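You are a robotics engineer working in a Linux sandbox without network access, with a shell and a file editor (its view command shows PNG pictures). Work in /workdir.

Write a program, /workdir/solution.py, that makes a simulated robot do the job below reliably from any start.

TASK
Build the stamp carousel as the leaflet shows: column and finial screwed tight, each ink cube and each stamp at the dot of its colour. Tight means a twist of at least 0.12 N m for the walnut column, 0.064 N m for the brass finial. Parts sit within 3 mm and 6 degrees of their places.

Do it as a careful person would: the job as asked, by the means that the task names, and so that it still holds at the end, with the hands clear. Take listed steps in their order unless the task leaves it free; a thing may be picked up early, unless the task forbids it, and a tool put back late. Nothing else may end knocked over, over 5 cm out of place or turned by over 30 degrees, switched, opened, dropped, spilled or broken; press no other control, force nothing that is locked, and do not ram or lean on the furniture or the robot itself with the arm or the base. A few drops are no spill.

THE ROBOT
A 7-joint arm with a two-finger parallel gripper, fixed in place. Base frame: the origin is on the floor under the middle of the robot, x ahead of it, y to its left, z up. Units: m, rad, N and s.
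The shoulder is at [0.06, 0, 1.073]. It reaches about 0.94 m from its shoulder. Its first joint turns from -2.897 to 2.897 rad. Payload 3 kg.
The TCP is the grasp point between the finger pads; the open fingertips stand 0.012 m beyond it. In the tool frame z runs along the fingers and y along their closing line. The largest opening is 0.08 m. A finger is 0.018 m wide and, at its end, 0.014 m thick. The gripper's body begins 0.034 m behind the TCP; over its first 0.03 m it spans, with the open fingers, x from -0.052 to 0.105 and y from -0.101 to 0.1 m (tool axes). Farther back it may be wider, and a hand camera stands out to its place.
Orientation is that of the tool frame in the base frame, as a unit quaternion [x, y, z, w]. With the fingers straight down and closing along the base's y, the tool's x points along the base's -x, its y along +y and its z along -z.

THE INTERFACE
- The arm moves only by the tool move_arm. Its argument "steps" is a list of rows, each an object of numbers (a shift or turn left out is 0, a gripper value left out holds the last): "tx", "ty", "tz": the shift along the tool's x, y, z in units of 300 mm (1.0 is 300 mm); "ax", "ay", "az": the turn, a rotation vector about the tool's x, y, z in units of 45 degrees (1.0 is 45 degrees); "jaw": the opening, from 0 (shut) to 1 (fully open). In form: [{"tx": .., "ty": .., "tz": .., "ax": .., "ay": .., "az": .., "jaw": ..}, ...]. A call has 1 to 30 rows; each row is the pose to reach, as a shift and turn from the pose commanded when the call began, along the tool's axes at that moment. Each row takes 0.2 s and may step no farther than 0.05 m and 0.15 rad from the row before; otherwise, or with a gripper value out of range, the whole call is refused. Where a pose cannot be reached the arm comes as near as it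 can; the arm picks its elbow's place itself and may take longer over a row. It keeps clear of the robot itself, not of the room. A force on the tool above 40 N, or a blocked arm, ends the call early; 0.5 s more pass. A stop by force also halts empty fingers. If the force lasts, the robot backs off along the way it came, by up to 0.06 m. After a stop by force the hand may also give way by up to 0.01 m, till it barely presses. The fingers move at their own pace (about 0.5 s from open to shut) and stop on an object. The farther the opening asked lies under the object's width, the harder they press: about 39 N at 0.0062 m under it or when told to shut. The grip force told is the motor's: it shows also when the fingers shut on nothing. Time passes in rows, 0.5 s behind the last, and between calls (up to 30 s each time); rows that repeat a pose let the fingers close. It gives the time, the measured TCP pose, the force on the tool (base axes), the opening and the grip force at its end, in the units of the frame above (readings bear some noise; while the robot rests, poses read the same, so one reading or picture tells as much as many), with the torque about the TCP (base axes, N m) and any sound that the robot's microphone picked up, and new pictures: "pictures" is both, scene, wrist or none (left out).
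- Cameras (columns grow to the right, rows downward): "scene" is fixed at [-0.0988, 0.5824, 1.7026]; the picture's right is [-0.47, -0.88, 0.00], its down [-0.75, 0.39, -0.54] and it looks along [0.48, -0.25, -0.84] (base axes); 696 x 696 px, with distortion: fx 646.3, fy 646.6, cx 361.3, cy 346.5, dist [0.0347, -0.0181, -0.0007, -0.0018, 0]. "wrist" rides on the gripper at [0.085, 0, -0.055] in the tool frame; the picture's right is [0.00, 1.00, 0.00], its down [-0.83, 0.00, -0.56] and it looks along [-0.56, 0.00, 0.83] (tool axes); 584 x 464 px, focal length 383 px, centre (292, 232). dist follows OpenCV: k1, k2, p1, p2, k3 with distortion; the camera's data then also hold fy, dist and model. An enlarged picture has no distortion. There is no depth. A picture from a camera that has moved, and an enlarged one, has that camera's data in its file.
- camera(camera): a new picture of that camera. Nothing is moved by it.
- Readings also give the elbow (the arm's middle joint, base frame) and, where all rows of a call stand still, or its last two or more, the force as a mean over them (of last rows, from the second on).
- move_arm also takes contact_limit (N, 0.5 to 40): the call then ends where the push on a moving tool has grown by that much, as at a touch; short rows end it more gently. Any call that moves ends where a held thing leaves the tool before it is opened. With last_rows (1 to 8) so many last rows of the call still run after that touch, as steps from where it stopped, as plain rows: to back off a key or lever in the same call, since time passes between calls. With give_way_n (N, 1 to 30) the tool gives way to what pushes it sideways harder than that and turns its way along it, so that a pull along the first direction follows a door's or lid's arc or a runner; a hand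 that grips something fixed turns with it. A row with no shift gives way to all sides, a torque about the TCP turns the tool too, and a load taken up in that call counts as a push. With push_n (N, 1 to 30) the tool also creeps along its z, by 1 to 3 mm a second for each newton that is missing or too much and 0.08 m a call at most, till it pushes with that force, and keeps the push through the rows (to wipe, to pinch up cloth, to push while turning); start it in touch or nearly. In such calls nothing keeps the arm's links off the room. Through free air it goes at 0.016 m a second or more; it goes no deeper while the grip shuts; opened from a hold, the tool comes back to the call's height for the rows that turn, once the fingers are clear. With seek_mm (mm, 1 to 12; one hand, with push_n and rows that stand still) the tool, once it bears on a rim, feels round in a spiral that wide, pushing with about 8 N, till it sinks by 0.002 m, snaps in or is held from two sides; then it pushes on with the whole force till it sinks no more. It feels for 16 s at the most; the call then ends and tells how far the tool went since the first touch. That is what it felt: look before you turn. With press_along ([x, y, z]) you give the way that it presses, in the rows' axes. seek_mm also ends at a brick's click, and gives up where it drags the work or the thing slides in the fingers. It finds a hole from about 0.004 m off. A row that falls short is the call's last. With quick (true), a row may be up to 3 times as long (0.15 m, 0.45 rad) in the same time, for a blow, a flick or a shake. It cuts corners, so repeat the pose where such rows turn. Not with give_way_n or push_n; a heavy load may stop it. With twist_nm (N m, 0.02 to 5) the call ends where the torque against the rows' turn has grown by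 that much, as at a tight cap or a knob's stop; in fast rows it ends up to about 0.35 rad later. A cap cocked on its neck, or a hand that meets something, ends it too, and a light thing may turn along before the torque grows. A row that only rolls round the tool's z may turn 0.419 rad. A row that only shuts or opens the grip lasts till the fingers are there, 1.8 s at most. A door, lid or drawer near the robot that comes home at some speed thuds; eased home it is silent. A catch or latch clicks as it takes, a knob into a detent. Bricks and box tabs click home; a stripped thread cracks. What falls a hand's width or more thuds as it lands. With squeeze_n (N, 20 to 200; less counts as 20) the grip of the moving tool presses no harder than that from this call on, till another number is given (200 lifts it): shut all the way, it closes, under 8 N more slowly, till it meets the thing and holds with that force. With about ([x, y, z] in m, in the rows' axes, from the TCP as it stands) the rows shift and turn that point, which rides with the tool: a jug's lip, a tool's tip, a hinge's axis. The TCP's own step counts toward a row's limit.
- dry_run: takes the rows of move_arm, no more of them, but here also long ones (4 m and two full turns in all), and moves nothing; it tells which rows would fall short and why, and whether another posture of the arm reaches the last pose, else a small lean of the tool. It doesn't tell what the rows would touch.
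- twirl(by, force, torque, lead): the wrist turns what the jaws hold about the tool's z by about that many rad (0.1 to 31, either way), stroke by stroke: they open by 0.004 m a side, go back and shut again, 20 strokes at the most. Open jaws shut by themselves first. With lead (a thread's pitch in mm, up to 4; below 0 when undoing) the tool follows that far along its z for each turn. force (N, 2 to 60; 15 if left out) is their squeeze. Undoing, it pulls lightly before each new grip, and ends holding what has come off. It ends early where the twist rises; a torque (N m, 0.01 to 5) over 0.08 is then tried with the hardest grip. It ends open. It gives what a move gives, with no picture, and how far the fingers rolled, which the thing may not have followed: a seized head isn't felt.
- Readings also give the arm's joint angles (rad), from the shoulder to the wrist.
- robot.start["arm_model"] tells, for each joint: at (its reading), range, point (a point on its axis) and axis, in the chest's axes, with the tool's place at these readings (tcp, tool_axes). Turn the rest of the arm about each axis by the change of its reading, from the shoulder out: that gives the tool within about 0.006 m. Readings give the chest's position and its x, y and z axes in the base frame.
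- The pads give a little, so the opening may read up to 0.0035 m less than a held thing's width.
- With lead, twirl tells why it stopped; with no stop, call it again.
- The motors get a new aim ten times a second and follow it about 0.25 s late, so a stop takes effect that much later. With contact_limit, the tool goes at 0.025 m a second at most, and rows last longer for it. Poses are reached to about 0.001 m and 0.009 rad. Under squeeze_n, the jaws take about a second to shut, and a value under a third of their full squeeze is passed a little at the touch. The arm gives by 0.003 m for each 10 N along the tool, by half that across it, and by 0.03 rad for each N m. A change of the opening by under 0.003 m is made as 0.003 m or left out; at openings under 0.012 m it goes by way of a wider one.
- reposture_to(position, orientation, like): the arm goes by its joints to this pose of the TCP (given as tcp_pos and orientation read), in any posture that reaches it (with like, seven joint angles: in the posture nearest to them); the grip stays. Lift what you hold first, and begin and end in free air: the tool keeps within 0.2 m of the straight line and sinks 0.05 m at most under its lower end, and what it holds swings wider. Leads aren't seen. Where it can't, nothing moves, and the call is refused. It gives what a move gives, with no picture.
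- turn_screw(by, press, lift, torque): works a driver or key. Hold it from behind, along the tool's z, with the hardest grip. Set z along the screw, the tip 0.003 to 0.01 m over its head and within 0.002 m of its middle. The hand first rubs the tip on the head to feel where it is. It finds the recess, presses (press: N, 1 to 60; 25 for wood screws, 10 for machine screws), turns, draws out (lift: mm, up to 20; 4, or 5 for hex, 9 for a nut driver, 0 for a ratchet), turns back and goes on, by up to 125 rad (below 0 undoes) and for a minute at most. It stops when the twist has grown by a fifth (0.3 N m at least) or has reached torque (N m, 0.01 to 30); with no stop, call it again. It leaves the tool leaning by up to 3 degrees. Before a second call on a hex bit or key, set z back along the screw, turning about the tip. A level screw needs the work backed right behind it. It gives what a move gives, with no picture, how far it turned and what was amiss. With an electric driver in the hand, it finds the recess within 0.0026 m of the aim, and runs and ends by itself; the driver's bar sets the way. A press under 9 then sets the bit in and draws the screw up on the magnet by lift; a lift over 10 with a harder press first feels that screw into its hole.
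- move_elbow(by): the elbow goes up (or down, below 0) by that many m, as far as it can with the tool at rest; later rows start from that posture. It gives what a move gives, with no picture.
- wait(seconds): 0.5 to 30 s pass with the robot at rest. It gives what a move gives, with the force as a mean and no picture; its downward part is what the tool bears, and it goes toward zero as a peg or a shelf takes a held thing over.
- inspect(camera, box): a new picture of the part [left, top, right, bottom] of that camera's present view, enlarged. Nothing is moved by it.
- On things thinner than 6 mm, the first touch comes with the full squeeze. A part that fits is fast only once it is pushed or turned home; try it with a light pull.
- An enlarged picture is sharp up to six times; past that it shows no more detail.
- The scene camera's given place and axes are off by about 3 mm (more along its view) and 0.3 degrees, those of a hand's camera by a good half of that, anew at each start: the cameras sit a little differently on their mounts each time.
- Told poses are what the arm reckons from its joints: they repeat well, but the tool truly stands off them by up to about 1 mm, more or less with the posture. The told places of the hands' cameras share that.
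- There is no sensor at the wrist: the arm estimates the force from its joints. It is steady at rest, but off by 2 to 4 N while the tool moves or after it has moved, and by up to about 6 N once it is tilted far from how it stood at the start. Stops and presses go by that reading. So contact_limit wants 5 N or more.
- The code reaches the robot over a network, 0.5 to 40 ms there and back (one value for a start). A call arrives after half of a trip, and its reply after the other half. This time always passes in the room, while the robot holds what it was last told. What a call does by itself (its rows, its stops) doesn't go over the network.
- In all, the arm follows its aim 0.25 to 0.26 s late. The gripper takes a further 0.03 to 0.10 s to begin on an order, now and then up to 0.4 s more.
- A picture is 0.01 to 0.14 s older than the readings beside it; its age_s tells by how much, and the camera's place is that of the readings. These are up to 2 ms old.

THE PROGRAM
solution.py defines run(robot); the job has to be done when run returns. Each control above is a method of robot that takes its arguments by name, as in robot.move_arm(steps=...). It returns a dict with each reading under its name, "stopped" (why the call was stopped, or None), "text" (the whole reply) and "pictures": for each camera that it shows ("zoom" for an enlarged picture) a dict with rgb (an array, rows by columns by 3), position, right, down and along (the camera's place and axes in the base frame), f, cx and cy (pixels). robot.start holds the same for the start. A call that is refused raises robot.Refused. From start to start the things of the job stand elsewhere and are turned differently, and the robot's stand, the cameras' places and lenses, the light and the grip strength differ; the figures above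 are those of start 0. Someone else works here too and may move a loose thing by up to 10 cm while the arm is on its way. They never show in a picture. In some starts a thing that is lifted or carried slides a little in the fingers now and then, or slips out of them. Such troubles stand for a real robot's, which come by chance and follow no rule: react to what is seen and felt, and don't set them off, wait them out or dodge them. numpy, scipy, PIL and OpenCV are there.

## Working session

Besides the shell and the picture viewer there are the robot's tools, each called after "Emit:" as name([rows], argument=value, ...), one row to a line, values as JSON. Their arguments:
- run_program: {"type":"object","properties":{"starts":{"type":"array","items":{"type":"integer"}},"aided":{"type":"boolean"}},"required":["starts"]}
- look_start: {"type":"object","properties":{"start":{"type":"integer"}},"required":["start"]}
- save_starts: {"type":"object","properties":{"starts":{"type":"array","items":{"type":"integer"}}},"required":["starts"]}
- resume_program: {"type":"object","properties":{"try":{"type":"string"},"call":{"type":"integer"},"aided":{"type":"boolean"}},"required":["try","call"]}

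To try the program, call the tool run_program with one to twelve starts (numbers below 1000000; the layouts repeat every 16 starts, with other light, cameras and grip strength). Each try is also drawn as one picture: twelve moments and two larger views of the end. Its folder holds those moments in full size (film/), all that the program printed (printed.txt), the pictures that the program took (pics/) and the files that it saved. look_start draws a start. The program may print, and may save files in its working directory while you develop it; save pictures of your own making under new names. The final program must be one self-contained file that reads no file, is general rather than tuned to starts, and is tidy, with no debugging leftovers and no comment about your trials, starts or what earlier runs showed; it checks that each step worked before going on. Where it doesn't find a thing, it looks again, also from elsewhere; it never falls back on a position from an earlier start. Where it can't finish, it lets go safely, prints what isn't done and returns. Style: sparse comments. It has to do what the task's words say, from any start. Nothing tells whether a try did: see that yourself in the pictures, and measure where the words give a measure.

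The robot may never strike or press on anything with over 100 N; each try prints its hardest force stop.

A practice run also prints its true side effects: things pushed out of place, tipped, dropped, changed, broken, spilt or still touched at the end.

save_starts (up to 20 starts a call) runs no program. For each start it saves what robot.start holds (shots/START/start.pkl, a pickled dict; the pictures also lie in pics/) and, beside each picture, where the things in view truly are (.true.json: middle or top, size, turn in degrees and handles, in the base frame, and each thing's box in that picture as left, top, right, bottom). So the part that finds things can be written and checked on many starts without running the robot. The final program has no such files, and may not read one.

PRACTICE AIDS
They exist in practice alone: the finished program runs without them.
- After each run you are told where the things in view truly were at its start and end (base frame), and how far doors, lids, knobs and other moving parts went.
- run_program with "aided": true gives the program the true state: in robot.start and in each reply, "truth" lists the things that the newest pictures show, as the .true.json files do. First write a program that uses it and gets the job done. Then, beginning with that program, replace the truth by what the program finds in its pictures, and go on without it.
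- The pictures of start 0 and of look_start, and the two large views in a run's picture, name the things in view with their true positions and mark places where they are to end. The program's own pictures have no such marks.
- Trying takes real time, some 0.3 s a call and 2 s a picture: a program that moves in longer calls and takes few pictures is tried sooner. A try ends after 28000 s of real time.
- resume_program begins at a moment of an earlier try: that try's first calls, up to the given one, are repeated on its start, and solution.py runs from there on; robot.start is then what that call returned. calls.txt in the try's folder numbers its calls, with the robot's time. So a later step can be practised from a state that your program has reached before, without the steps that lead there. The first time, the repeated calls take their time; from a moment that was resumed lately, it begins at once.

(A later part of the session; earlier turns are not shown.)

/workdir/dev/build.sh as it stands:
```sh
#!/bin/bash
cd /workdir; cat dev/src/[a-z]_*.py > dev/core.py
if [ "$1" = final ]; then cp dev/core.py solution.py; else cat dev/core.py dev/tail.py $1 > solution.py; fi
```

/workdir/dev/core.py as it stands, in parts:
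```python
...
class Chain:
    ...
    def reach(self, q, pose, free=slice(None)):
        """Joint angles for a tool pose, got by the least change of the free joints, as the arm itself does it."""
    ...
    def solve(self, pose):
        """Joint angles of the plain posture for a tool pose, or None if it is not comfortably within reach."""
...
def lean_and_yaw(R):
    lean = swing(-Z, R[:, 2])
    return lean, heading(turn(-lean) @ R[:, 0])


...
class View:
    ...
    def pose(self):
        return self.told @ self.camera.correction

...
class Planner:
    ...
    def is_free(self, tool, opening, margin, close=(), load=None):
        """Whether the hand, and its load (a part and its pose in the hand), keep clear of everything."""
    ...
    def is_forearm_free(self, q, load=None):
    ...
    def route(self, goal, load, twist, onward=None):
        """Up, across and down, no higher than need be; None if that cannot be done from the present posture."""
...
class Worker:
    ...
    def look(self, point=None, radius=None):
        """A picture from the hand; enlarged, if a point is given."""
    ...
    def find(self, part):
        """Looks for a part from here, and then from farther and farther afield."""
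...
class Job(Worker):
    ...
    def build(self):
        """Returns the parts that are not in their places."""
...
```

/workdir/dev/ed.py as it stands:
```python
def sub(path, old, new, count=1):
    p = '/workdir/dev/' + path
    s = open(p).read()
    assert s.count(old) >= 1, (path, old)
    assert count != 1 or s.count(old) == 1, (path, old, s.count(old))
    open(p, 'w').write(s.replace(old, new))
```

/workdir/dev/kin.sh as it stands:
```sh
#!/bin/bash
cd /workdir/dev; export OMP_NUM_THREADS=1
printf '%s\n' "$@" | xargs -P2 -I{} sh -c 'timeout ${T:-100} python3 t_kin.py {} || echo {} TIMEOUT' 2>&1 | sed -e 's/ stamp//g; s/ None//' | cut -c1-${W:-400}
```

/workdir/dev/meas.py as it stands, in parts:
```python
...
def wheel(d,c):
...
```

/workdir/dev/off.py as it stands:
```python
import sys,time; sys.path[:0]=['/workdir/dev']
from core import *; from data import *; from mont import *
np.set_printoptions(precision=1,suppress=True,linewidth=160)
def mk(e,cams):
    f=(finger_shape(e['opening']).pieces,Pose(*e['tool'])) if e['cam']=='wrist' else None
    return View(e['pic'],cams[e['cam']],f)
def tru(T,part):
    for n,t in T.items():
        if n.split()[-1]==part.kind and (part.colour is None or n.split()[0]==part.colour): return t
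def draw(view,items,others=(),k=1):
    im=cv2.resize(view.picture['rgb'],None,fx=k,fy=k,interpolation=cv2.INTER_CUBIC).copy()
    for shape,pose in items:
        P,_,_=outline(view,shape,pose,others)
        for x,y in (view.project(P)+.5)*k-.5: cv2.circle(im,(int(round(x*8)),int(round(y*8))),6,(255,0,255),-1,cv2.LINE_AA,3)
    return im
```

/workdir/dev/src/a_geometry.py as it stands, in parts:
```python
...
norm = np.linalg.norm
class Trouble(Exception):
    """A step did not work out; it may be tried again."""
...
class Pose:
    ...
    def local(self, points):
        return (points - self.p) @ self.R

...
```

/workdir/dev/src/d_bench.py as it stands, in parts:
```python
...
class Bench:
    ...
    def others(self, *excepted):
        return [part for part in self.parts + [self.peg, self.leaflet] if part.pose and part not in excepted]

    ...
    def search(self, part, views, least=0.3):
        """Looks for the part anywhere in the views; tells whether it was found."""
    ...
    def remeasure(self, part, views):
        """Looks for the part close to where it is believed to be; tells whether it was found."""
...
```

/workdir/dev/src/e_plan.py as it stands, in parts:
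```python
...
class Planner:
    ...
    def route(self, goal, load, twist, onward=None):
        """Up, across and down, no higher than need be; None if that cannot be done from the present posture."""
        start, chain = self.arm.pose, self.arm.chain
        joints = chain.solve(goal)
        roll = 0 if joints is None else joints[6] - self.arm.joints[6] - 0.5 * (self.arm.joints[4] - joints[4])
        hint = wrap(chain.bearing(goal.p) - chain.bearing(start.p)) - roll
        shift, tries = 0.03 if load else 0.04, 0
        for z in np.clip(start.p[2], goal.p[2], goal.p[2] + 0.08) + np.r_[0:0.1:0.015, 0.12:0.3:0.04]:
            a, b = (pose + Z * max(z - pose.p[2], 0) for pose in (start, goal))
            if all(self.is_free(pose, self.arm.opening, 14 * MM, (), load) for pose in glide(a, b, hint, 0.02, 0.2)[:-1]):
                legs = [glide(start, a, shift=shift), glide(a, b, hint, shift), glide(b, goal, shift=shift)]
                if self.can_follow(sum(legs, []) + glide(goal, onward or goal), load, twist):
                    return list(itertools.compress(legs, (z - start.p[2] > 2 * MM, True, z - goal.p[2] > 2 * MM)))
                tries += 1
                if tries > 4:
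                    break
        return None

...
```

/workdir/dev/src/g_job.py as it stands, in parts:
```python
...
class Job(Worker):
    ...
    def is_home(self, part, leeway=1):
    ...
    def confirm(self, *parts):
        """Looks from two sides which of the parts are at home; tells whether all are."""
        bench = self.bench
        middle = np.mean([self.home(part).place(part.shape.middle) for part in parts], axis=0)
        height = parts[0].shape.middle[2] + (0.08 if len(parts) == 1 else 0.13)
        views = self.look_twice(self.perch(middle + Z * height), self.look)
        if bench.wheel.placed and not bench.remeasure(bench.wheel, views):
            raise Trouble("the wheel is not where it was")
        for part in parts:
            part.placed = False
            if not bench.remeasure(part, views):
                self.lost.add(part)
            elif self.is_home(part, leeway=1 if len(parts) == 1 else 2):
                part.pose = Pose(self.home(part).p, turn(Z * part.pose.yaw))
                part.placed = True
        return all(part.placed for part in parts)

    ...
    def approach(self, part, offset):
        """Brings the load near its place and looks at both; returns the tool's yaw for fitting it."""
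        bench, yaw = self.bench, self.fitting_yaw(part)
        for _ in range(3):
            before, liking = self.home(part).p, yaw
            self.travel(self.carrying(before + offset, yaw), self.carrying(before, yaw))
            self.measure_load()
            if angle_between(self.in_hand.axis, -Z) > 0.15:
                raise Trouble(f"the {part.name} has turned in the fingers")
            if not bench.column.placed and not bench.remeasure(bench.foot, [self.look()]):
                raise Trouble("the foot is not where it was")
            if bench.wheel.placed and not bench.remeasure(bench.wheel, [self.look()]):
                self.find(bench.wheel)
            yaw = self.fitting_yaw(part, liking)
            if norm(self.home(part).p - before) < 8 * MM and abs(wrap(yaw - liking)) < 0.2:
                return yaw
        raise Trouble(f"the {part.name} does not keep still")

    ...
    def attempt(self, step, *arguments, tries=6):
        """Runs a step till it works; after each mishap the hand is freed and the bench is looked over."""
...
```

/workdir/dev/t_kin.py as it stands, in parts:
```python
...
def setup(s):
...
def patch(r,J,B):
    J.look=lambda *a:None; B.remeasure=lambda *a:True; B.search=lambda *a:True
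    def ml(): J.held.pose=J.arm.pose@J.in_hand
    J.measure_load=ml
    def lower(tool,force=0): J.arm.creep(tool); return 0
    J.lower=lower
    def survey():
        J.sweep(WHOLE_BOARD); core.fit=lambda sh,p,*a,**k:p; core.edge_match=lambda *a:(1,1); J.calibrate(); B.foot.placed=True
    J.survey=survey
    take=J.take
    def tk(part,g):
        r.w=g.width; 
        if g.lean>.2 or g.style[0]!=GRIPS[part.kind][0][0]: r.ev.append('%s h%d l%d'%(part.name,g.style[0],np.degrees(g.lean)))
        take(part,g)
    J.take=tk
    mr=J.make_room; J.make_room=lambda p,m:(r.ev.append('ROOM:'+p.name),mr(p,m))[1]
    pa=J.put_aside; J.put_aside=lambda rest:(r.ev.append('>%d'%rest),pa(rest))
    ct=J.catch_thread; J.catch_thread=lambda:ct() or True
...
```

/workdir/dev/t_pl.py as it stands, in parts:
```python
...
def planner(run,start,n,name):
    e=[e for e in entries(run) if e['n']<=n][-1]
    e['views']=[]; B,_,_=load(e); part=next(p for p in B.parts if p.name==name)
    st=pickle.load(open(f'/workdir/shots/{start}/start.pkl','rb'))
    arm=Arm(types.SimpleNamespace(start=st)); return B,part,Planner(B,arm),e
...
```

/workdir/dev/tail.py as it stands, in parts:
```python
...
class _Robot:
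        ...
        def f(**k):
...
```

```bash
cd /workdir/dev; python3 - <<'E'
from ed import sub
sub('src/g_job.py','''            if not bench.column.placed and not bench.remeasure(bench.foot, [self.look()]):
                raise Trouble("the foot is not where it was")
            if bench.wheel.placed and not bench.remeasure(bench.wheel, [self.look()]):
                self.find(bench.wheel)
''','''            if part is not bench.wheel:
                base, views = bench.top_base, [self.look()]
                if not (bench.remeasure(base, views) or bench.search(base, views)):
                    raise Trouble(f"the {base.name} is not where it was")
''')
sub('src/g_job.py','''            elif self.is_home(part, leeway=1 if len(parts) == 1 else 2):''','''            elif self.is_home(part, leeway=1 if len(parts) == 1 else 1.3):''')
E
./build.sh; sed -i 's/J.look=lambda \*a:None; B.remeasure=lambda \*a:True/J.look=lambda *a:None; B.remeasure=lambda *a:True/' t_kin.py; (T=150 W=260 ./kin.sh 0 1 2 3 4 5 6 7 8 9 10 11 12 13 14 15)
```

```text
0 7s 366 U green cube h14 l15 >0 U U U  
1 10s 409 green cube h14 l12 >0 orange h7 l0 >1 orange h53 l43 >0 U  
2 10s 386 U U U U U U U {'the arm finds no way to its goal': 6} ['pink']
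3 10s 397 green cube h14 l18 U >1 green h53 l35 >0 U  
4 9s 393 U U U >1 green h53 l35 >0 U  
5 15s 425 >0 yellow h53 l12 >0 pink h53 l20 >0 blue h53 l16 >0 U  
6 14s 395 pink h53 l32 >0 blue h53 l20 >0 U  
7 8s 374 >0 U  
9 6s 355 U U  
8 9s 378 green cube h14 l15 U >0  
10 10s 387 >0 U pink h53 l12 >0 U  
11 12s 396 pink h53 l20 >0 >0 U  
12 9s 390 >0 pink h53 l12 >0 U  
13 8s 381 U >1 green h53 l43 >0  
15 6s 355 U U U U*  
14 13s 387 brass finial h8 l32 >1 U brass finial h14 l30 >0 U* U  
```

```bash
cd /workdir/dev; cat > t_dbg.py <<'E'
from t_kin import *
import traceback
r,J,B=setup(2); patch(r,J,B)
tr=J.travel
class Stop(Exception): pass
def travel(goal,onward=None):
    try: tr(goal,onward)
    except Trouble:
        print([f.name for f in traceback.extract_stack()][-6:]); print('goal',B.board.local(goal.p)*1e3,lean_and_yaw(goal.R),'leaf',B.board.local(B.leaflet.pose.p)*1e3,J.arm.opening,J.held)
        print('free14',J.planner.is_free(goal,J.arm.opening,.014,(),J.load),'solve',J.arm.chain.solve(goal),J.arm.joints)
        for p in B.others(): 
            if norm(p.middle-goal.p)<.2: print(p.name,B.board.local(p.middle)*1e3)
        raise Stop
J.travel=travel
try: J.build()
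except Stop: pass
E
python3 t_dbg.py; cd ..; for r in 016_start3 016_start4 016_start14 016_start1 015_start5; do awk '/STEP confirm black/{f=1} /STEP install walnut/{f=0} f&&/home\?/' runs/$r/log.txt | sed 's/.*cube//; s/  */ /g' | tr '\n' ' '; echo; done
```

```text
['complete', 'attempt', 'install', 'fetch', 'look_twice', 'travel']
goal [309.2  72.1 119. ] (array([ 0., -0.,  0.]), np.float64(0.4674042854059538)) leaf [-40. 272.  -9.] 0.08 None
free14 True solve [ 0.9  1.2  0.   0.7  0.   1.3 -2.8] [ 0.9 -0.1  0.   2.2  0.   1.  -2.8]
pink stamp [310.   75.   31.5]
purple stamp [245.   26.   31.5]
blue stamp [215.  100.   31.5]
green stamp [360.  -81.   31.5]
 [-0.3 0. -0.9]  [2. 0.6 0.8]  [-0.3 -0.5 -1.4]  [-0.1 0.4 -0.7] 
 [ 0.2 -0.6 -0.3]  [-0.7 -0.1 -1. ]  [-0.1 -0.2 -0.6]  [ 0.5 -0.4 -0.4] 
 [ 0.2 -0.1 -1.9]  [-0.5 -0.1 -1.8]  [-0.1 -1.1 -2.6]  [ 0.5 -0.5 -1.3] 
 [-0.1 -0.3 -1.1]  [ 0.1 -0. -1.1]  [-0.2 0.5 -0.7]  [-0.1 0.4 -0.7] 
 [ 0.1 -0.2 -1.3]  [ 0.5 -0.1 -1.3]  [ 0.1 -0.4 -1. ]  [-2.8 2.4 -2.9]  [-0. -0.1 -0.8]  [ 0.2 -0.2 -1.2]  [ 0.5 -0.3 -1.3]  [-1. 1.4 -0.1]  [ 0.2 -0.4 -1. ]  [-0. -0.3 -0.8]  [1. 0.3 0.6]  [ 0.5 -0.2 -1.5]  [ 0.1 -0.5 -1.1]  [ 0.2 -0.4 -1. ] 
```

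```bash
cd /workdir/dev; python3 - <<'E'
from ed import sub
sub('src/g_job.py','''        for _ in range(3):
            done = [part.placed or self.attempt(self.install, part) for part in parts]
            if len(parts) == 1 or not all(done):
                break
            self.attempt(self.confirm, *parts, tries=2)
            if all(part.placed for part in parts):
                break
        return all(part.placed for part in parts)
''','''        for again in range(3):
            if again:
                self.attempt(self.confirm, *parts, tries=2)
            missing = [part for part in parts if not part.placed]
            if not all([self.attempt(self.install, part) for part in missing]):
                return False
            if len(parts) == 1 or not missing:
                break
        return True
''')
sub('t_dbg.py','''        raise Stop
J.travel''','''        P=J.planner; cf=P.can_follow
        def cf2(poses,load,twist):
            q=J.arm.joints
            for p in poses:
                q0=q; q=J.arm.chain.reach(q,p)
                if q is None: print('None after',q0,p.p); break
            else: print('end',q,P.is_forearm_free(q))
            return cf(poses,load,twist)
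        P.can_follow=cf2; np.set_printoptions(precision=2); print(P.route(goal,None,1.7))
        raise Stop
J.travel''')
E
./build.sh; python3 t_dbg.py | tail -7
```

```text
green stamp [360.  -81.   31.5]
None after [ 0.86  0.85 -0.    1.07  0.    1.23 -2.75] [0.59 0.61 0.95]
None after [ 0.86  0.84 -0.    1.05  0.    1.25 -2.75] [0.59 0.61 0.96]
None after [ 0.86  0.83 -0.    1.03  0.    1.28 -2.75] [0.59 0.61 0.98]
None after [ 0.86  0.83 -0.    1.    0.    1.31 -2.75] [0.59 0.61 0.99]
None after [ 0.86  0.82 -0.    0.98  0.    1.34 -2.75] [0.59 0.61 1.01]
None
```

```bash
cd /workdir/dev; python3 - <<'E'
from ed import sub
sub('src/e_plan.py','''        for z in np.clip(start.p[2], goal.p[2], goal.p[2] + 0.08) + np.r_[0:0.1:0.015, 0.12:0.3:0.04]:
''','''        usual = np.clip(start.p[2], goal.p[2], goal.p[2] + 0.08)
        for z in dict.fromkeys([usual, (usual + goal.p[2]) / 2, goal.p[2], *usual + np.r_[0:0.1:0.015, 0.12:0.3:0.04]]):
''')
sub('src/e_plan.py','if tries > 4:','if tries > 6:')
E
./build.sh; (T=150 W=260 ./kin.sh 2 5 6 8 0:31 1:32 2:33 3:34 4:35 5:36 6:37 8:38 10:39 11:40 12:41 14:42)
```

```text
2 6s 360 U  
5 15s 425 >0 yellow h53 l12 >0 pink h53 l20 >0 blue h53 l16 >0 U  
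6 14s 395 pink h53 l32 >0 blue h53 l20 >0 U  
8 9s 378 green cube h14 l15 U >0  
0 31 11s 439 [black cube rest1 r0.45] >1 black cube h14 l54 >0 [green cube rest1 r0.46] >1 green cube h14 l54 >0 U U U [green rest1 r0.62] green h53 l35 >0  
1 32 12s 483 [blue cube rest2 r0.59] blue cube h9 l24 >1 blue cube h14 l34 >0 green cube h14 l12 >0 [red cube rest2 r0.47] red cube h9 l32 >1 red cube h14 l54 >0 orange h7 l0 >1 orange h53 l43 >0 U*  
2 33 12s 470 [black cube rest2 r0.46] U black cube h9 l20 >1 black cube h14 l34 >0 U [red cube rest2 r0.52] red cube h9 l32 >1 red cube h14 l54 >0 U [blue rest1 r0.69] >1 blue h53 l43 >0  
3 34 16s 503 [blue cube rest2 r0.71] blue cube h9 l24 >1 blue cube h14 l54 >0 green cube h14 l18 U [yellow rest1 r0.73] >1 yellow h53 l35 >0 [orange rest1 r0.62] orange h53 l12 >1 orange h53 l43 >0 >1 green h53 l35 >0  
4 35 12s 484 U [green cube rest1 r0.39] >1 green cube h14 l34 >0 U [orange rest1 r0.59] orange h53 l43 >0 [purple rest1 r0.58] purple h7 l19 >1 purple h53 l35 >0 >1 green h53 l35 >0 U  
5 36 19s 524 >0 yellow h53 l12 >0 [orange rest1 r0.65] orange h7 l0 >1 orange h53 l43 >0 pink h53 l20 >0 [purple rest1 r0.84] purple h7 l14 >1 purple h53 l43 >0 blue h53 l16 >0 [green rest1 r0.77] green h53 l43 >0  
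6 37 20s 490 [black cube rest1 r0.54] black cube h14 l26 >0 [brass finial rest2 r0.60] brass finial h8 l36 >1 brass finial h14 l30 >0 [orange rest1 r0.73] orange h7 l0 >1 orange h53 l43 >0 pink h53 l32 >0 U blue h53 l20 >0 U  
8 38 14s 449 green cube h14 l15 U [pink rest1 r0.80] pink h7 l11 >1 pink h53 l43 >0 [purple rest1 r0.75] purple h7 l0 >1 purple h53 l43 >0 [green rest1 r0.66] green h53 l35 >0  
10 39 15s 465 [green cube rest1 r0.44] green cube h14 l50 >0 U [pink rest1 r0.77] ROOM:pink >0 >1 pink h53 l43 >0 [green rest1 r0.68] >1 green h53 l35 >0  
11 40 17s 505 [red cube rest2 r0.61] red cube h9 l28 >1 red cube h14 l34 >0 U [yellow rest1 r0.81] yellow h7 l12 >1 yellow h53 l43 >0 pink h53 l20 >0 >0 [green rest1 r0.69] >1 green h53 l35 >0 U  
12 41 12s 459 [blue cube rest2 r0.67] blue cube h9 l24 >1 blue cube h14 l34 >0 [green cube rest1 r0.47] >1 green cube h14 l54 >0 [walnut column rest1 r0.66] walnut column h75 l30 >0 pink h53 l12 >0 U  
14 42 21s 477 [red cube rest2 r0.57] red cube h9 l32 >1 red cube h14 l54 >0 [brass finial rest2 r0.44] brass finial h8 l12 >2 brass finial h8 l32 >1 brass finial h14 l30 >0 [yellow rest1 r0.56] yellow h32 l30 >1 yellow h53 l43 >0 U U U  
```

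```bash
cd /workdir; W=220 dev/lg 016_start14 318 410 | grep -v 'see [a-z]* \(stamp\|cube\)' | grep -v UNWIND| head -40
```

```text
 318 621.6 see wheel e0.69 c1.00 [134.4 476.2 872.7] t0.0 y89.9 ERR [0.4 0.2 0.7] tt0
 318 621.6 home? True wheel [0.3 0.1 0.4]
 318 621.6 STEP install brass finial
 326 640.9 see brass finial e0.81 c0.76 [251.1 292. 750.9] t180.0 y-172.7 ERR [0.1 1. 0.9] tt180
 326 640.9 take brass finial 8 pitch -148 lean 32
 329 647.7 move_arm [260.9 283.6 775.9] F [-2.5, 1.4, 0.7] op 0.0387 ['stopped in row 11: TOUCH'] q [0.9 0.3 -0. 2.7 1.3 0.6 -2.8]
 329 647.7 TROUBLE the fingers met something on their way to the brass finial
 339 664.7 reposture_to [-181.9 459.9 1048.9] F [-0.1, 0.9, -1.9] op 0.0796 [] q [2. -0.1 0.1 2.2 0. 1. 0.5]
 342 667.1 see wheel e0.59 c0.92 [134.6 476. 872.3] t0.0 y89.9 ERR [0.6 -0. 0.3] tt0
 342 667.1 see brass finial e0.03 c0.13 [257.2 297.3 761.1] t0.0 y5.7 ERR [-24.8 1.3 11.1] tt180
 342 667.1 see brass finial e0.66 c0.69 [281.2 296.6 750.1] t180.0 y-176.7 ERR [-0.8 0.6 0.1] tt180
 345 675.6 reposture_to [172.5 507.4 1049.3] F [-0.5, 0.6, -2.1] op 0.0796 [] q [1.4 -0.1 -0.1 2.2 -0. 1. -0.8]
 352 687.0 see brass finial e0.82 c0.78 [281.5 296.9 751.1] t180.0 y-178.9 ERR [-0.5 0.9 1.1] tt180
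 352 687.0 take brass finial 8 pitch -148 lean 32
 363 709.0 opening 0.025 26.3
 363 709.0 put_aside 1
 367 720.1 load brass finial e0.85 d [-0.9 -0.5 4.4] rot [0.1 11.2 0.9] p [-5. -0.3 4.6] [1. 0.5 -0.4] tt85
 369 724.2 move_arm [-174.1 547.4 768.5] F [0.5, 0.0, 0.9] op 0.0247 ['stopped in row 9: TOUCH'] q [1.6 1.1 0.8 1.5 -1.2 1.7 -0.4]
 369 724.2 lowered to -0.5
 374 734.7 reposture_to [-108.3 492. 1049.5] F [-1.2, 0.4, -1.1] op 0.0798 [] q [1.8 -0.1 0.1 2.2 0. 1. 1.1]
 380 743.6 see brass finial e0.81 c0.79 [-164.7 546.6 761.9] t90.8 y-124.3 ERR [-0.7 0.6 -0.1] tt90
 380 743.6 take brass finial 13 pitch -60 lean 31
 389 758.0 opening 0.0252 25.9
 389 758.0 put_aside 0
 392 763.1 load brass finial e0.95 d [0. -0.3 0.1] rot [-0. 0. -0.1] p [-10.8 -0.2 13.6] [0.3 0.4 -0.5] tt7
 394 767.2 move_arm [-168.3 550.2 766.1] F [-0.7, 0.1, -1.1] op 0.0251 ['stopped in row 10: TOUCH'] q [2. 1.1 0.2 1.1 -0.5 1.7 -0.3]
 394 767.2 lowered to -1.3
 404 785.5 see brass finial e0.80 c0.87 [-164.1 548.1 759.9] t0.0 y-33.7 ERR [-0.1 0.1 0.9] tt0
 404 785.5 take brass finial 8 pitch 0 lean 0
 410 795.3 opening 0.025 26.1
```

Emit:
run_program(starts=[1,14,2,10], aided=true)

```text
start 1: the program ran to its end; ended at 1382 s after 684 calls; force stops 0; side effects: none; picture: runs/017_start1/film.png
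truly, at the start (base frame, m): carousel foot middle [0.482, 0.342, 0.764], turned -44.0 degrees; red ink cube middle [0.389, 0.44, 0.759], turned -36.0 degrees; green ink cube middle [0.295, 0.311, 0.757], turned -170.0 degrees; blue ink cube middle [0.437, 0.49, 0.759], turned -36.0 degrees; black ink cube middle [0.336, 0.386, 0.759], turned -50.0 degrees; notched wheel middle [0.271, 0.592, 0.759], turned -25.0 degrees; pink flower stamp middle [0.769, 0.195, 0.781], turned -53.0 degrees; orange flower stamp middle [0.507, 0.017, 0.747], turned -100.0 degrees; yellow flower stamp middle [0.73, 0.103, 0.781], turned -165.0 degrees; green flower stamp middle [0.664, 0.018, 0.781], turned -2.0 degrees; blue flower stamp middle [0.684, 0.242, 0.781], turned -44.0 degrees; purple flower stamp middle [0.649, 0.175, 0.781], turned -23.0 degrees; walnut column middle [0.62, 0.291, 0.811], turned -44.0 degrees; brass finial middle [0.399, 0.201, 0.75], turned -88.0 degrees; teal craft board middle [0.475, 0.335, 0.751], turned -44.0 degrees
truly, at the end (base frame, m): carousel foot middle [0.481, 0.341, 0.764], turned -44.0 degrees; red ink cube middle [0.419, 0.34, 0.771], turned -45.0 degrees; green ink cube middle [0.482, 0.279, 0.771], turned 136.0 degrees; blue ink cube middle [0.543, 0.342, 0.771], turned -134.0 degrees; black ink cube middle [0.48, 0.403, 0.771], turned -135.0 degrees; notched wheel middle [0.481, 0.341, 0.872], turned -72.0 degrees; pink flower stamp middle [0.425, 0.322, 0.853], turned -100.0 degrees; orange flower stamp middle [0.467, 0.282, 0.853], turned 25.0 degrees; yellow flower stamp middle [0.526, 0.301, 0.853], turned -74.0 degrees; green flower stamp middle [0.538, 0.36, 0.853], turned 148.0 degrees; blue flower stamp middle [0.494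, 0.4, 0.853], turned 113.0 degrees; purple flower stamp middle [0.436, 0.381, 0.853], turned -122.0 degrees; walnut column middle [0.481, 0.341, 0.829], turned 2.0 degrees; brass finial middle [0.481, 0.341, 0.893], turned -8.0 degrees; teal craft board middle [0.475, 0.335, 0.751], turned -44.0 degrees
Mishap: the green cube slipped out of the fingers
The carousel is built.

start 14: the program ran to its end; ended at 1659 s after 860 calls; force stops 0; side effects: none; picture: runs/017_start14/film.png
truly, at the start (base frame, m): carousel foot middle [0.134, 0.475, 0.764], turned 0.0 degrees; red ink cube middle [-0.001, 0.48, 0.759], turned 8.0 degrees; green ink cube middle [-0.056, 0.334, 0.759], turned 137.0 degrees; blue ink cube middle [-0.001, 0.55, 0.759], turned 8.0 degrees; black ink cube middle [0.023, 0.335, 0.759], turned 47.0 degrees; notched wheel middle [-0.178, 0.508, 0.759], turned -105.0 degrees; pink flower stamp middle [0.438, 0.586, 0.781], turned -159.0 degrees; orange flower stamp middle [0.349, 0.385, 0.781], turned 0.0 degrees; yellow flower stamp middle [0.449, 0.46, 0.781], turned 0.0 degrees; green flower stamp middle [0.423, 0.378, 0.781], turned 144.0 degrees; blue flower stamp middle [0.349, 0.545, 0.781], turned 0.0 degrees; purple flower stamp middle [0.354, 0.465, 0.781], turned 0.0 degrees; walnut column middle [0.269, 0.535, 0.811], turned 0.0 degrees; brass finial middle [0.251, 0.291, 0.75], turned -124.0 degrees; teal craft board middle [0.134, 0.465, 0.751], turned 0.0 degrees
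truly, at the end (base frame, m): carousel foot middle [0.134, 0.475, 0.764], turned 0.0 degrees; red ink cube middle [0.09, 0.431, 0.771], turned 0.0 degrees; green ink cube middle [0.179, 0.431, 0.771], turned 90.0 degrees; blue ink cube middle [0.178, 0.518, 0.771], turned -90.0 degrees; black ink cube middle [0.09, 0.518, 0.771], turned 0.0 degrees; notched wheel middle [0.134, 0.475, 0.872], turned -8.0 degrees; pink flower stamp middle [0.126, 0.416, 0.853], turned 174.0 degrees; orange flower stamp middle [0.181, 0.438, 0.853], turned 43.0 degrees; yellow flower stamp middle [0.191, 0.497, 0.853], turned 111.0 degrees; green flower stamp middle [0.143, 0.535, 0.853], turned -44.0 degrees; blue flower stamp middle [0.087, 0.513, 0.853], turned -101.0 degrees; purple flower stamp middle [0.078, 0.454, 0.853], turned -81.0 degrees; walnut column middle [0.134, 0.475, 0.829], turned 60.0 degrees; brass finial middle [0.134, 0.475, 0.893], turned 4.0 degrees; teal craft board middle [0.134, 0.465, 0.751], turned 0.0 degrees
Mishap: the arm fell short
Mishap: the brass finial does not go in
The carousel is built.

start 2: the program ran to its end; ended at 823 s after 472 calls; force stops 0; side effects: none; picture: runs/017_start2/film.png
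truly, at the start (base frame, m): carousel foot middle [0.276, 0.546, 0.764], turned 0.0 degrees; red ink cube middle [0.141, 0.551, 0.759], turned 8.0 degrees; green ink cube middle [0.133, 0.407, 0.759], turned -38.0 degrees; blue ink cube middle [0.141, 0.621, 0.759], turned 8.0 degrees; black ink cube middle [0.141, 0.476, 0.759], turned -6.0 degrees; notched wheel middle [-0.087, 0.59, 0.759], turned -90.0 degrees; pink flower stamp middle [0.586, 0.611, 0.781], turned 0.0 degrees; orange flower stamp middle [0.508, 0.436, 0.781], turned -21.0 degrees; yellow flower stamp middle [0.591, 0.531, 0.781], turned 0.0 degrees; green flower stamp middle [0.636, 0.455, 0.781], turned 155.0 degrees; blue flower stamp middle [0.491, 0.636, 0.781], turned -89.0 degrees; purple flower stamp middle [0.521, 0.562, 0.781], turned 136.0 degrees; walnut column middle [0.411, 0.606, 0.811], turned 0.0 degrees; brass finial middle [0.412, 0.424, 0.759], turned 97.0 degrees; teal craft board middle [0.276, 0.536, 0.751], turned 0.0 degrees
truly, at the end (base frame, m): carousel foot middle [0.276, 0.546, 0.764], turned 0.0 degrees; red ink cube middle [0.232, 0.502, 0.771], turned -90.0 degrees; green ink cube middle [0.32, 0.502, 0.771], turned -90.0 degrees; blue ink cube middle [0.319, 0.59, 0.771], turned -90.0 degrees; notched wheel middle [0.275, 0.546, 0.872], turned -8.0 degrees; pink flower stamp middle [0.586, 0.611, 0.781], turned 0.0 degrees; orange flower stamp middle [0.508, 0.436, 0.781], turned -21.0 degrees; yellow flower stamp middle [0.591, 0.531, 0.781], turned 0.0 degrees; green flower stamp middle [0.636, 0.455, 0.781], turned 155.0 degrees; blue flower stamp middle [0.491, 0.636, 0.781], turned -89.0 degrees; purple flower stamp middle [0.521, 0.562, 0.781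], turned 136.0 degrees; walnut column middle [0.276, 0.546, 0.829], turned 49.0 degrees; brass finial middle [0.412, 0.424, 0.759], turned 97.0 degrees; teal craft board middle [0.276, 0.536, 0.751], turned 0.0 degrees
Mishap: the wheel is not in its place
Mishap: the foot is nowhere to be seen
Mishap: the foot is nowhere to be seen
Mishap: the wheel is nowhere to be seen
Mishap: the foot is nowhere to be seen
Mishap: the foot is nowhere to be seen
Not in place: wheel, yellow stamp, orange stamp, pink stamp, purple stamp, blue stamp, green stamp, brass finial

start 10: the program ran to its end; ended at 1255 s after 621 calls; force stops 0; side effects: none; picture: runs/017_start10/film.png
truly, at the start (base frame, m): carousel foot middle [0.276, 0.546, 0.764], turned 0.0 degrees; red ink cube middle [0.141, 0.551, 0.759], turned 8.0 degrees; green ink cube middle [0.155, 0.383, 0.755], turned 120.0 degrees; blue ink cube middle [0.141, 0.621, 0.759], turned 8.0 degrees; black ink cube middle [0.127, 0.462, 0.759], turned 30.0 degrees; notched wheel middle [-0.073, 0.542, 0.759], turned -56.0 degrees; pink flower stamp middle [0.553, 0.67, 0.781], turned -167.0 degrees; orange flower stamp middle [0.52, 0.403, 0.781], turned -80.0 degrees; yellow flower stamp middle [0.569, 0.552, 0.781], turned 45.0 degrees; green flower stamp middle [0.639, 0.443, 0.781], turned 154.0 degrees; blue flower stamp middle [0.482, 0.648, 0.781], turned 98.0 degrees; purple flower stamp middle [0.496, 0.536, 0.781], turned 0.0 degrees; walnut column middle [0.411, 0.606, 0.811], turned 0.0 degrees; brass finial middle [0.404, 0.448, 0.759], turned -168.0 degrees; teal craft board middle [0.276, 0.536, 0.751], turned 0.0 degrees
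truly, at the end (base frame, m): carousel foot middle [0.276, 0.546, 0.764], turned 0.0 degrees; red ink cube middle [0.232, 0.501, 0.771], turned 1.0 degrees; green ink cube middle [0.319, 0.501, 0.771], turned 90.0 degrees; blue ink cube middle [0.319, 0.589, 0.771], turned -90.0 degrees; black ink cube middle [0.232, 0.59, 0.771], turned 0.0 degrees; notched wheel middle [0.276, 0.546, 0.872], turned -6.0 degrees; pink flower stamp middle [0.269, 0.486, 0.853], turned -173.0 degrees; orange flower stamp middle [0.324, 0.511, 0.853], turned -26.0 degrees; yellow flower stamp middle [0.331, 0.57, 0.853], turned 160.0 degrees; green flower stamp middle [0.282, 0.606, 0.853], turned -36.0 degrees; blue flower stamp middle [0.227, 0.581, 0.853], turned -24.0 degrees; purple flower stamp middle [0.221, 0.521, 0.853], turned -65.0 degrees; walnut column middle [0.276, 0.546, 0.829], turned 47.0 degrees; brass finial middle [0.276, 0.546, 0.893], turned -119.0 degrees; teal craft board middle [0.276, 0.536, 0.751], turned 0.0 degrees
The carousel is built.
```

```bash
cd /workdir; awk '/STEP install wheel/{f=1} f' runs/017_start2/log.txt | sed 's/  */ /g; s/\[ /[/g' | grep -v 'see [a-z]* \(stamp\|cube\)' | head -32 | cut -c1-170; echo; W=200 G='TROUBLE' dev/lg 017_start14;  W=200 G='TROUBLE' dev/lg 017_start1
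```

```text
 239 472.9 STEP install wheel
 246 486.8 see wheel e0.69 c1.00 [-86. 590.5 759.6] t0.0 y0.4 ERR [1. 0.5 0.6] tt0
 246 486.8 take wheel 13 [0. 0.] aside 0 lean 0
 255 501.0 opening 0.0283 25.0
 258 506.5 load wheel e0.77 d [-0. -0.3 -0.1] rot [0. -0. 0.1] p [0.2 -0.3 19.8] [0.2 0.6 0.7] tt0
 264 519.4 move_arm [275.8 546.3 881.9] F [0.1, -0.7, 0.6] op 0.0276 ['stopped in row 21: TOUCH'] q [0.3 0.7 1. 2. -0.7 0.9 -2.5]
 264 519.4 lowered to -0.1
 270 528.8 UNWIND [0.5 0.3 0.8 2. -0.3 0.9 -0.5]
 272 534.5 reposture_to [251.7 482.7 1049.4] F [-0.2, 0.4, -0.1] op 0.0434 [] q [1.1 -0.1 0.1 2.2 0. 1. -2.8]
 275 537.0 see wheel e0.18 c0.46 [275.8 546.4 870.2] t0.0 y92.5 ERR [0.8 0.4 -1.8] tt0
 275 537.0 TROUBLE the wheel is not in its place
 286 554.6 see foot e0.41 c0.86 [276. 539. 764.2] t0.0 y0.1 ERR [-0. -7. 0.2] tt0
 286 554.6 see foot e0.00 c0.00 None
 286 554.6 see wheel e0.24 c0.47 [275.8 544. 875.7] t0.0 y92.0 ERR [0.8 -2. 3.7] tt0
 286 554.6 see wheel e0.00 c0.00 None
 286 554.6 see brass finial e0.65 c0.62 [411.8 423.7 758.1] t0.0 y10.4 ERR [-0.2 -0.3 -0.9] tt0
 286 554.6 FIND foot
 287 554.6 see foot e0.00 c0.00 None
 293 563.9 see foot e0.00 c0.00 None
 304 581.6 see foot e0.00 c0.00 None
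 313 595.7 see foot e0.00 c0.00 None
 314 595.7 see foot e0.00 c0.00 None
 314 595.7 TROUBLE the foot is nowhere to be seen
 324 609.0 see foot e0.38 c0.88 [276.1 538.8 764.2] t0.0 y0.1 ERR [0.1 -7.2 0.2] tt0
 324 609.0 see foot e0.00 c0.00 None
 324 609.0 see wheel e0.26 c0.48 [275.7 544.1 875.8] t0.0 y91.7 ERR [0.7 -1.9 3.8] tt0
 324 609.0 see wheel e0.00 c0.00 None
 324 609.0 see brass finial e0.62 c0.68 [411.3 423.7 758.2] t0.0 y6.3 ERR [-0.7 -0.3 -0.8] tt0
 324 609.0 FIND foot
 325 609.0 see foot e0.00 c0.00 None
 331 618.2 see foot e0.00 c0.00 None
 342 636.0 see foot e0.00 c0.00 None

 303 623.3 TROUBLE the arm fell short
 303 623.3 TROUBLE there is no place to put the brass finial
 304 624.7 TROUBLE the arm fell short
 478 864.0 TROUBLE the brass finial does not go in
 142 248.9 TROUBLE the green cube slipped out of the fingers
```

```bash
cd /workdir/dev; python3 rp.py 017_start2 2 0275_REMFAIL_wheel 0258_load_wheel; W=230; cd ..; W=230 dev/lg 017_start14 292 350 | grep -v 'see [a-z]* \(stamp\|cube\)' | head -30
```

```text
 300 611.2 opening 0.0251 26.7
 300 611.2 put_aside 1
 300 611.2 UNWIND [0.2 0.3 0.6 2.7 1.2 0.4 -2.7]
 302 621.2 reposture_to [2.3 517.3 1049.5] F [-0.7, 1.8, -2.1] op 0.0248 [] q [1.6 -0.1 0.1 2.2 0. 1. -1.6]
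 303 623.3 move_arm [-99.9 437.6 943.1] F [0.1, 0.9, -1.0] op 0.0248 ["out of reach, approached as far as the arm can: row 8 (row 8: the arm would meet the robot's body; short by 0.022 m and 0.07 rad)"] q [1.7 -0. 0.4 2.5 -0.8 0.8
 303 623.3 TROUBLE the arm fell short
 303 623.3 put_aside 0
 303 623.3 TROUBLE there is no place to put the brass finial
 303 623.3 put_aside 1
 304 624.7 move_arm [-100. 437.6 943. ] F [0.0, 0.9, -1.2] op 0.0248 ["out of reach, approached as far as the arm can: row 1 (row 1: the arm would meet the robot's body; short by 0.024 m and 0.087 rad)"] q [1.7 -0. 0.4 2.5 -0.8 0.
 304 624.7 TROUBLE the arm fell short
 308 635.8 move_arm [-102.7 448.2 773.6] F [-0.8, 0.6, -2.4] op 0.025 ['stopped in row 12: TOUCH'] q [1.7 0.4 0.1 2.4 -0.2 0.3 -0.6]
 319 651.8 see wheel e0.58 c0.92 [134.5 476.3 872.3] t0.0 y89.6 ERR [0.5 0.3 0.3] tt0
 319 651.8 see brass finial e0.56 c0.63 [-94. 445. 757.9] t180.0 y-45.9 ERR [0. 2. -1.1] tt180
 328 673.1 see brass finial e0.75 c0.72 [-94.3 443.7 761. ] t0.0 y131.9 ERR [-0.3 0.7 2. ] tt180
 328 673.1 take brass finial 8 [0. 0.] aside 0 lean 0
 339 691.4 opening 0.0248 25.6
 342 695.8 load brass finial e0.81 d [-0. -0.4 0.7] rot [-0. 0. -0.] p [0.3 -0.4 15.8] [-0.5 0.3 0.5] tt180
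 343 695.8 see wheel e0.69 c0.98 [133.9 476.4 872.3] t0.1 y89.4 ERR [-0.1 0.4 0.3] tt0
 345 699.9 move_arm [133.6 476.1 908.2] F [0.6, -1.2, -1.6] op 0.0248 ['stopped in row 7: TOUCH'] q [1.4 0.1 -0. 2.5 -0. 0.6 -1.5]
 345 699.9 lowered to 3.3
 347 701.2 load brass finial e0.77 d [-0.1 -0.1 -0.3] rot [-0. 0. -0.1] p [0.3 -0.5 15.5] [-0.5 1.1 1.2] tt180
 349 704.6 move_arm [135.3 475.4 908.2] F [0.0, -0.3, -1.3] op 0.0248 ['stopped in row 7: TOUCH'] q [1.4 0.1 0. 2.5 0. 0.6 -1.5]
 349 704.6 lowered to 3.6
```

View /workdir/dev/t.jpg

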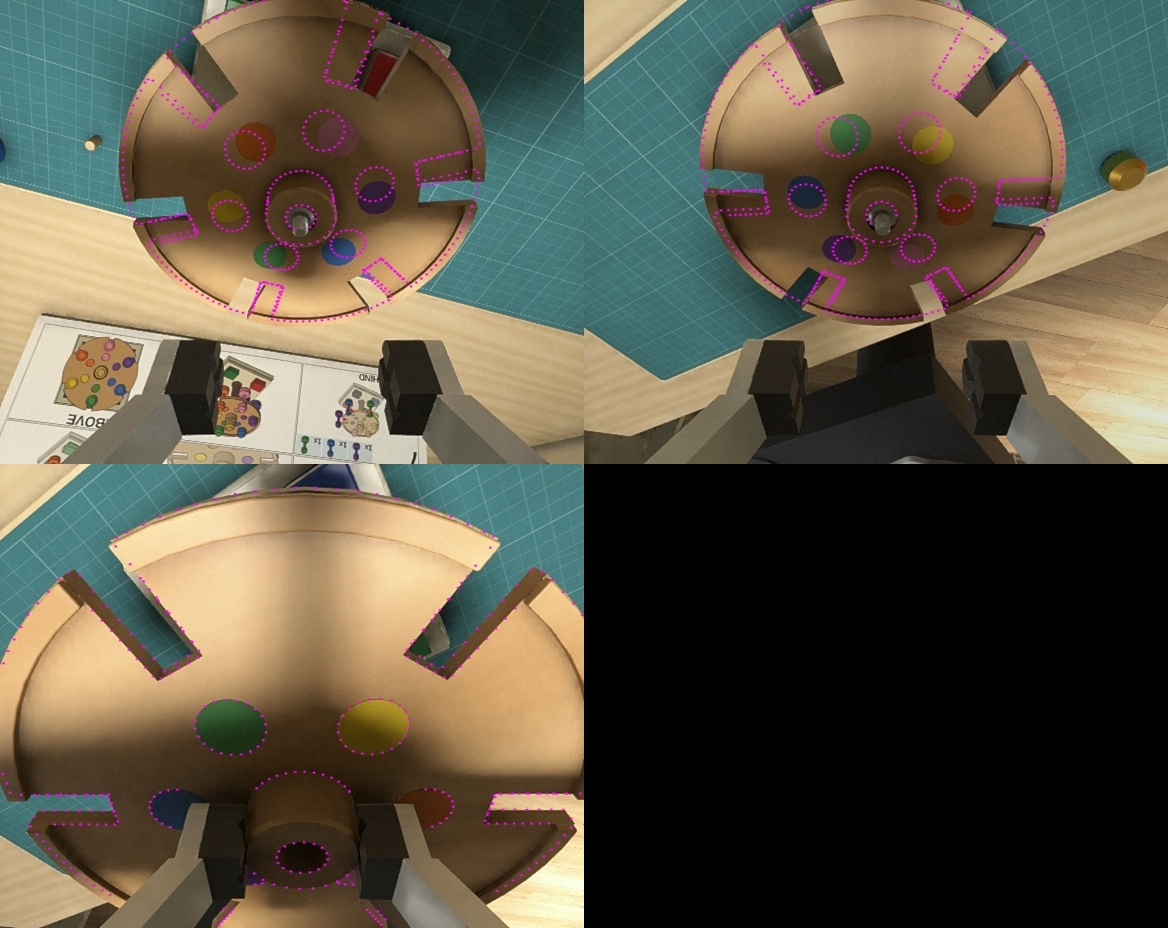

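```bash
cd /workdir/dev; python3 rp.py 017_start14 3 0328_rem_brass 0342_load; cd ..; W=200 dev/lg 017_start1 126 165 | grep -v 'see [a-z]* \(stamp\|column\|finial\)' | head -16; W=200 dev/lg 017_start14 476 560 | grep -v 'see [a-z]* \(stamp\|cube\)' | grep -v UNWIND | head -24
```

```text
 128 216.4 see blue cube e0.82 c0.94 [544.3 342.8 771.6] t0.0 y-44.2 ERR [0.3 -0.2 0.6] tt0
 128 216.4 home? True blue cube [-0.2 0.4 -0.7]
 128 216.4 STEP install green cube
 136 234.6 see green cube e0.81 c0.94 [295.1 310.5 757.1] t20.2 y9.7 ERR [0.1 -0.5 0.1] tt21
 136 234.6 take green cube 14 [-0. -16.] aside 0 lean 12
 141 246.7 opening 0.0314 32.0
 141 246.7 put_aside 0
 142 248.9 move_arm [286.5 348.2 789.5] F [0.1, -0.7, 2.0] op 0.0 ['stopped in row 8: the held thing left the tool'] q [1. 0.3 -0. 2.7 0. 0.1 0.1]
 142 248.9 TROUBLE the green cube slipped out of the fingers
 152 262.0 see foot e0.69 c1.00 [482.1 341.2 764.3] t0.1 y-44.4 ERR [0.1 -0.8 0.3] tt0
 152 262.0 see wheel e0.77 c0.92 [271.2 590.9 758.8] t0.0 y65.4 ERR [0.2 -1.1 -0.2] tt0
 152 262.0 see red cube e0.59 c0.81 [388.4 438.9 760.5] t0.0 y54.3 ERR [-0.6 -1.1 1.5] tt0
 152 262.0 see green cube e0.60 c0.83 [293.1 338.1 759.7] t0.0 y34.7 ERR [0.1 -0.9 0.7] tt0
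 159 275.4 see green cube e0.75 c0.94 [293. 338.5 759.7] t0.0 y34.8 ERR [0. -0.5 0.7] tt0
 159 275.4 take green cube 14 [0. 0.] aside 0 lean 0
 476 862.6 move_arm [135. 473.5 908.2] F [-1.3, 1.8, 1.6] op 0.0247 ['stopped in row 7: TOUCH'] q [1.3 0.1 0.1 2.5 -0. 0.6 -1.5]
 476 862.6 lowered to 3.2
 478 864.0 load brass finial e0.80 d [-0. 0.2 0. ] rot [0. -0. 0.] p [-0.1 -0.2 15.9] [-1.2 0.7 0.8] tt180
 478 864.0 TROUBLE the brass finial does not go in
 478 864.0 put_aside 0
 482 869.0 load brass finial e0.81 d [-0. -0.1 -0.2] rot [-0. -0. 0.] p [-0.2 -0.3 15.6] [-1. 0.5 0.9] tt180
 484 872.7 move_arm [-44.1 447.8 765.5] F [0.8, 1.3, -0.4] op 0.0247 ['stopped in row 9: TOUCH'] q [1.6 0.4 0.2 2.5 -0.3 0.2 -0.6]
 484 872.7 lowered to 0.5
 496 890.8 see wheel e0.57 c0.91 [134.7 475.8 872.3] t0.0 y89.7 ERR [0.7 -0.2 0.3] tt0
 496 890.8 see brass finial e0.63 c0.59 [-43.8 447.7 757.5] t180.0 y-33.8 ERR [-0.8 0.7 -1.5] tt180
 504 906.5 see brass finial e0.75 c0.77 [-43.4 447.8 760. ] t180.0 y-40.7 ERR [-0.4 0.8 1. ] tt180
 504 906.5 take brass finial 8 [-0. -148.] aside 0 lean 32
 513 922.0 opening 0.0248 26.5
 513 922.0 put_aside 1
 517 930.8 load brass finial e0.86 d [-0. -0.3 0.3] rot [-0. -0. -0.] p [-4. -0.3 0.4] [0.3 0.4 0.2] tt96
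 519 934.7 move_arm [-171.1 443.6 767.2] F [0.0, -1.1, 0.7] op 0.0248 ['stopped in row 9: TOUCH'] q [1.8 0.7 0.5 2.1 -1.3 1.3 -0.4]
 519 934.7 lowered to -0.1
 528 954.5 reposture_to [-137.8 481. 1049.1] F [-0.5, 0.4, -1.1] op 0.08 [] q [1.8 -0.1 0.2 2.2 0. 1. -1.7]
 531 957.6 see brass finial e0.78 c0.76 [-165.2 446.4 762.3] t91.7 y-69.5 ERR [-0.2 0.4 0.3] tt90
 531 957.6 take brass finial 14 [-0. -60.] aside 0 lean 32
 540 971.8 opening 0.025 26.2
 540 971.8 put_aside 0
 543 977.5 load brass finial e0.95 d [-0. -0.3 0.8] rot [-0. 0. 0.] p [-12.6 -0.3 14.5] [0.8 0.5 0.2] tt5
 545 981.4 move_arm [-168.7 451.3 767.8] F [-0.7, -0.9, -1.3] op 0.0251 ['stopped in row 9: TOUCH'] q [1.9 0.9 0.3 1.6 -0.5 1.6 -0.1]
```

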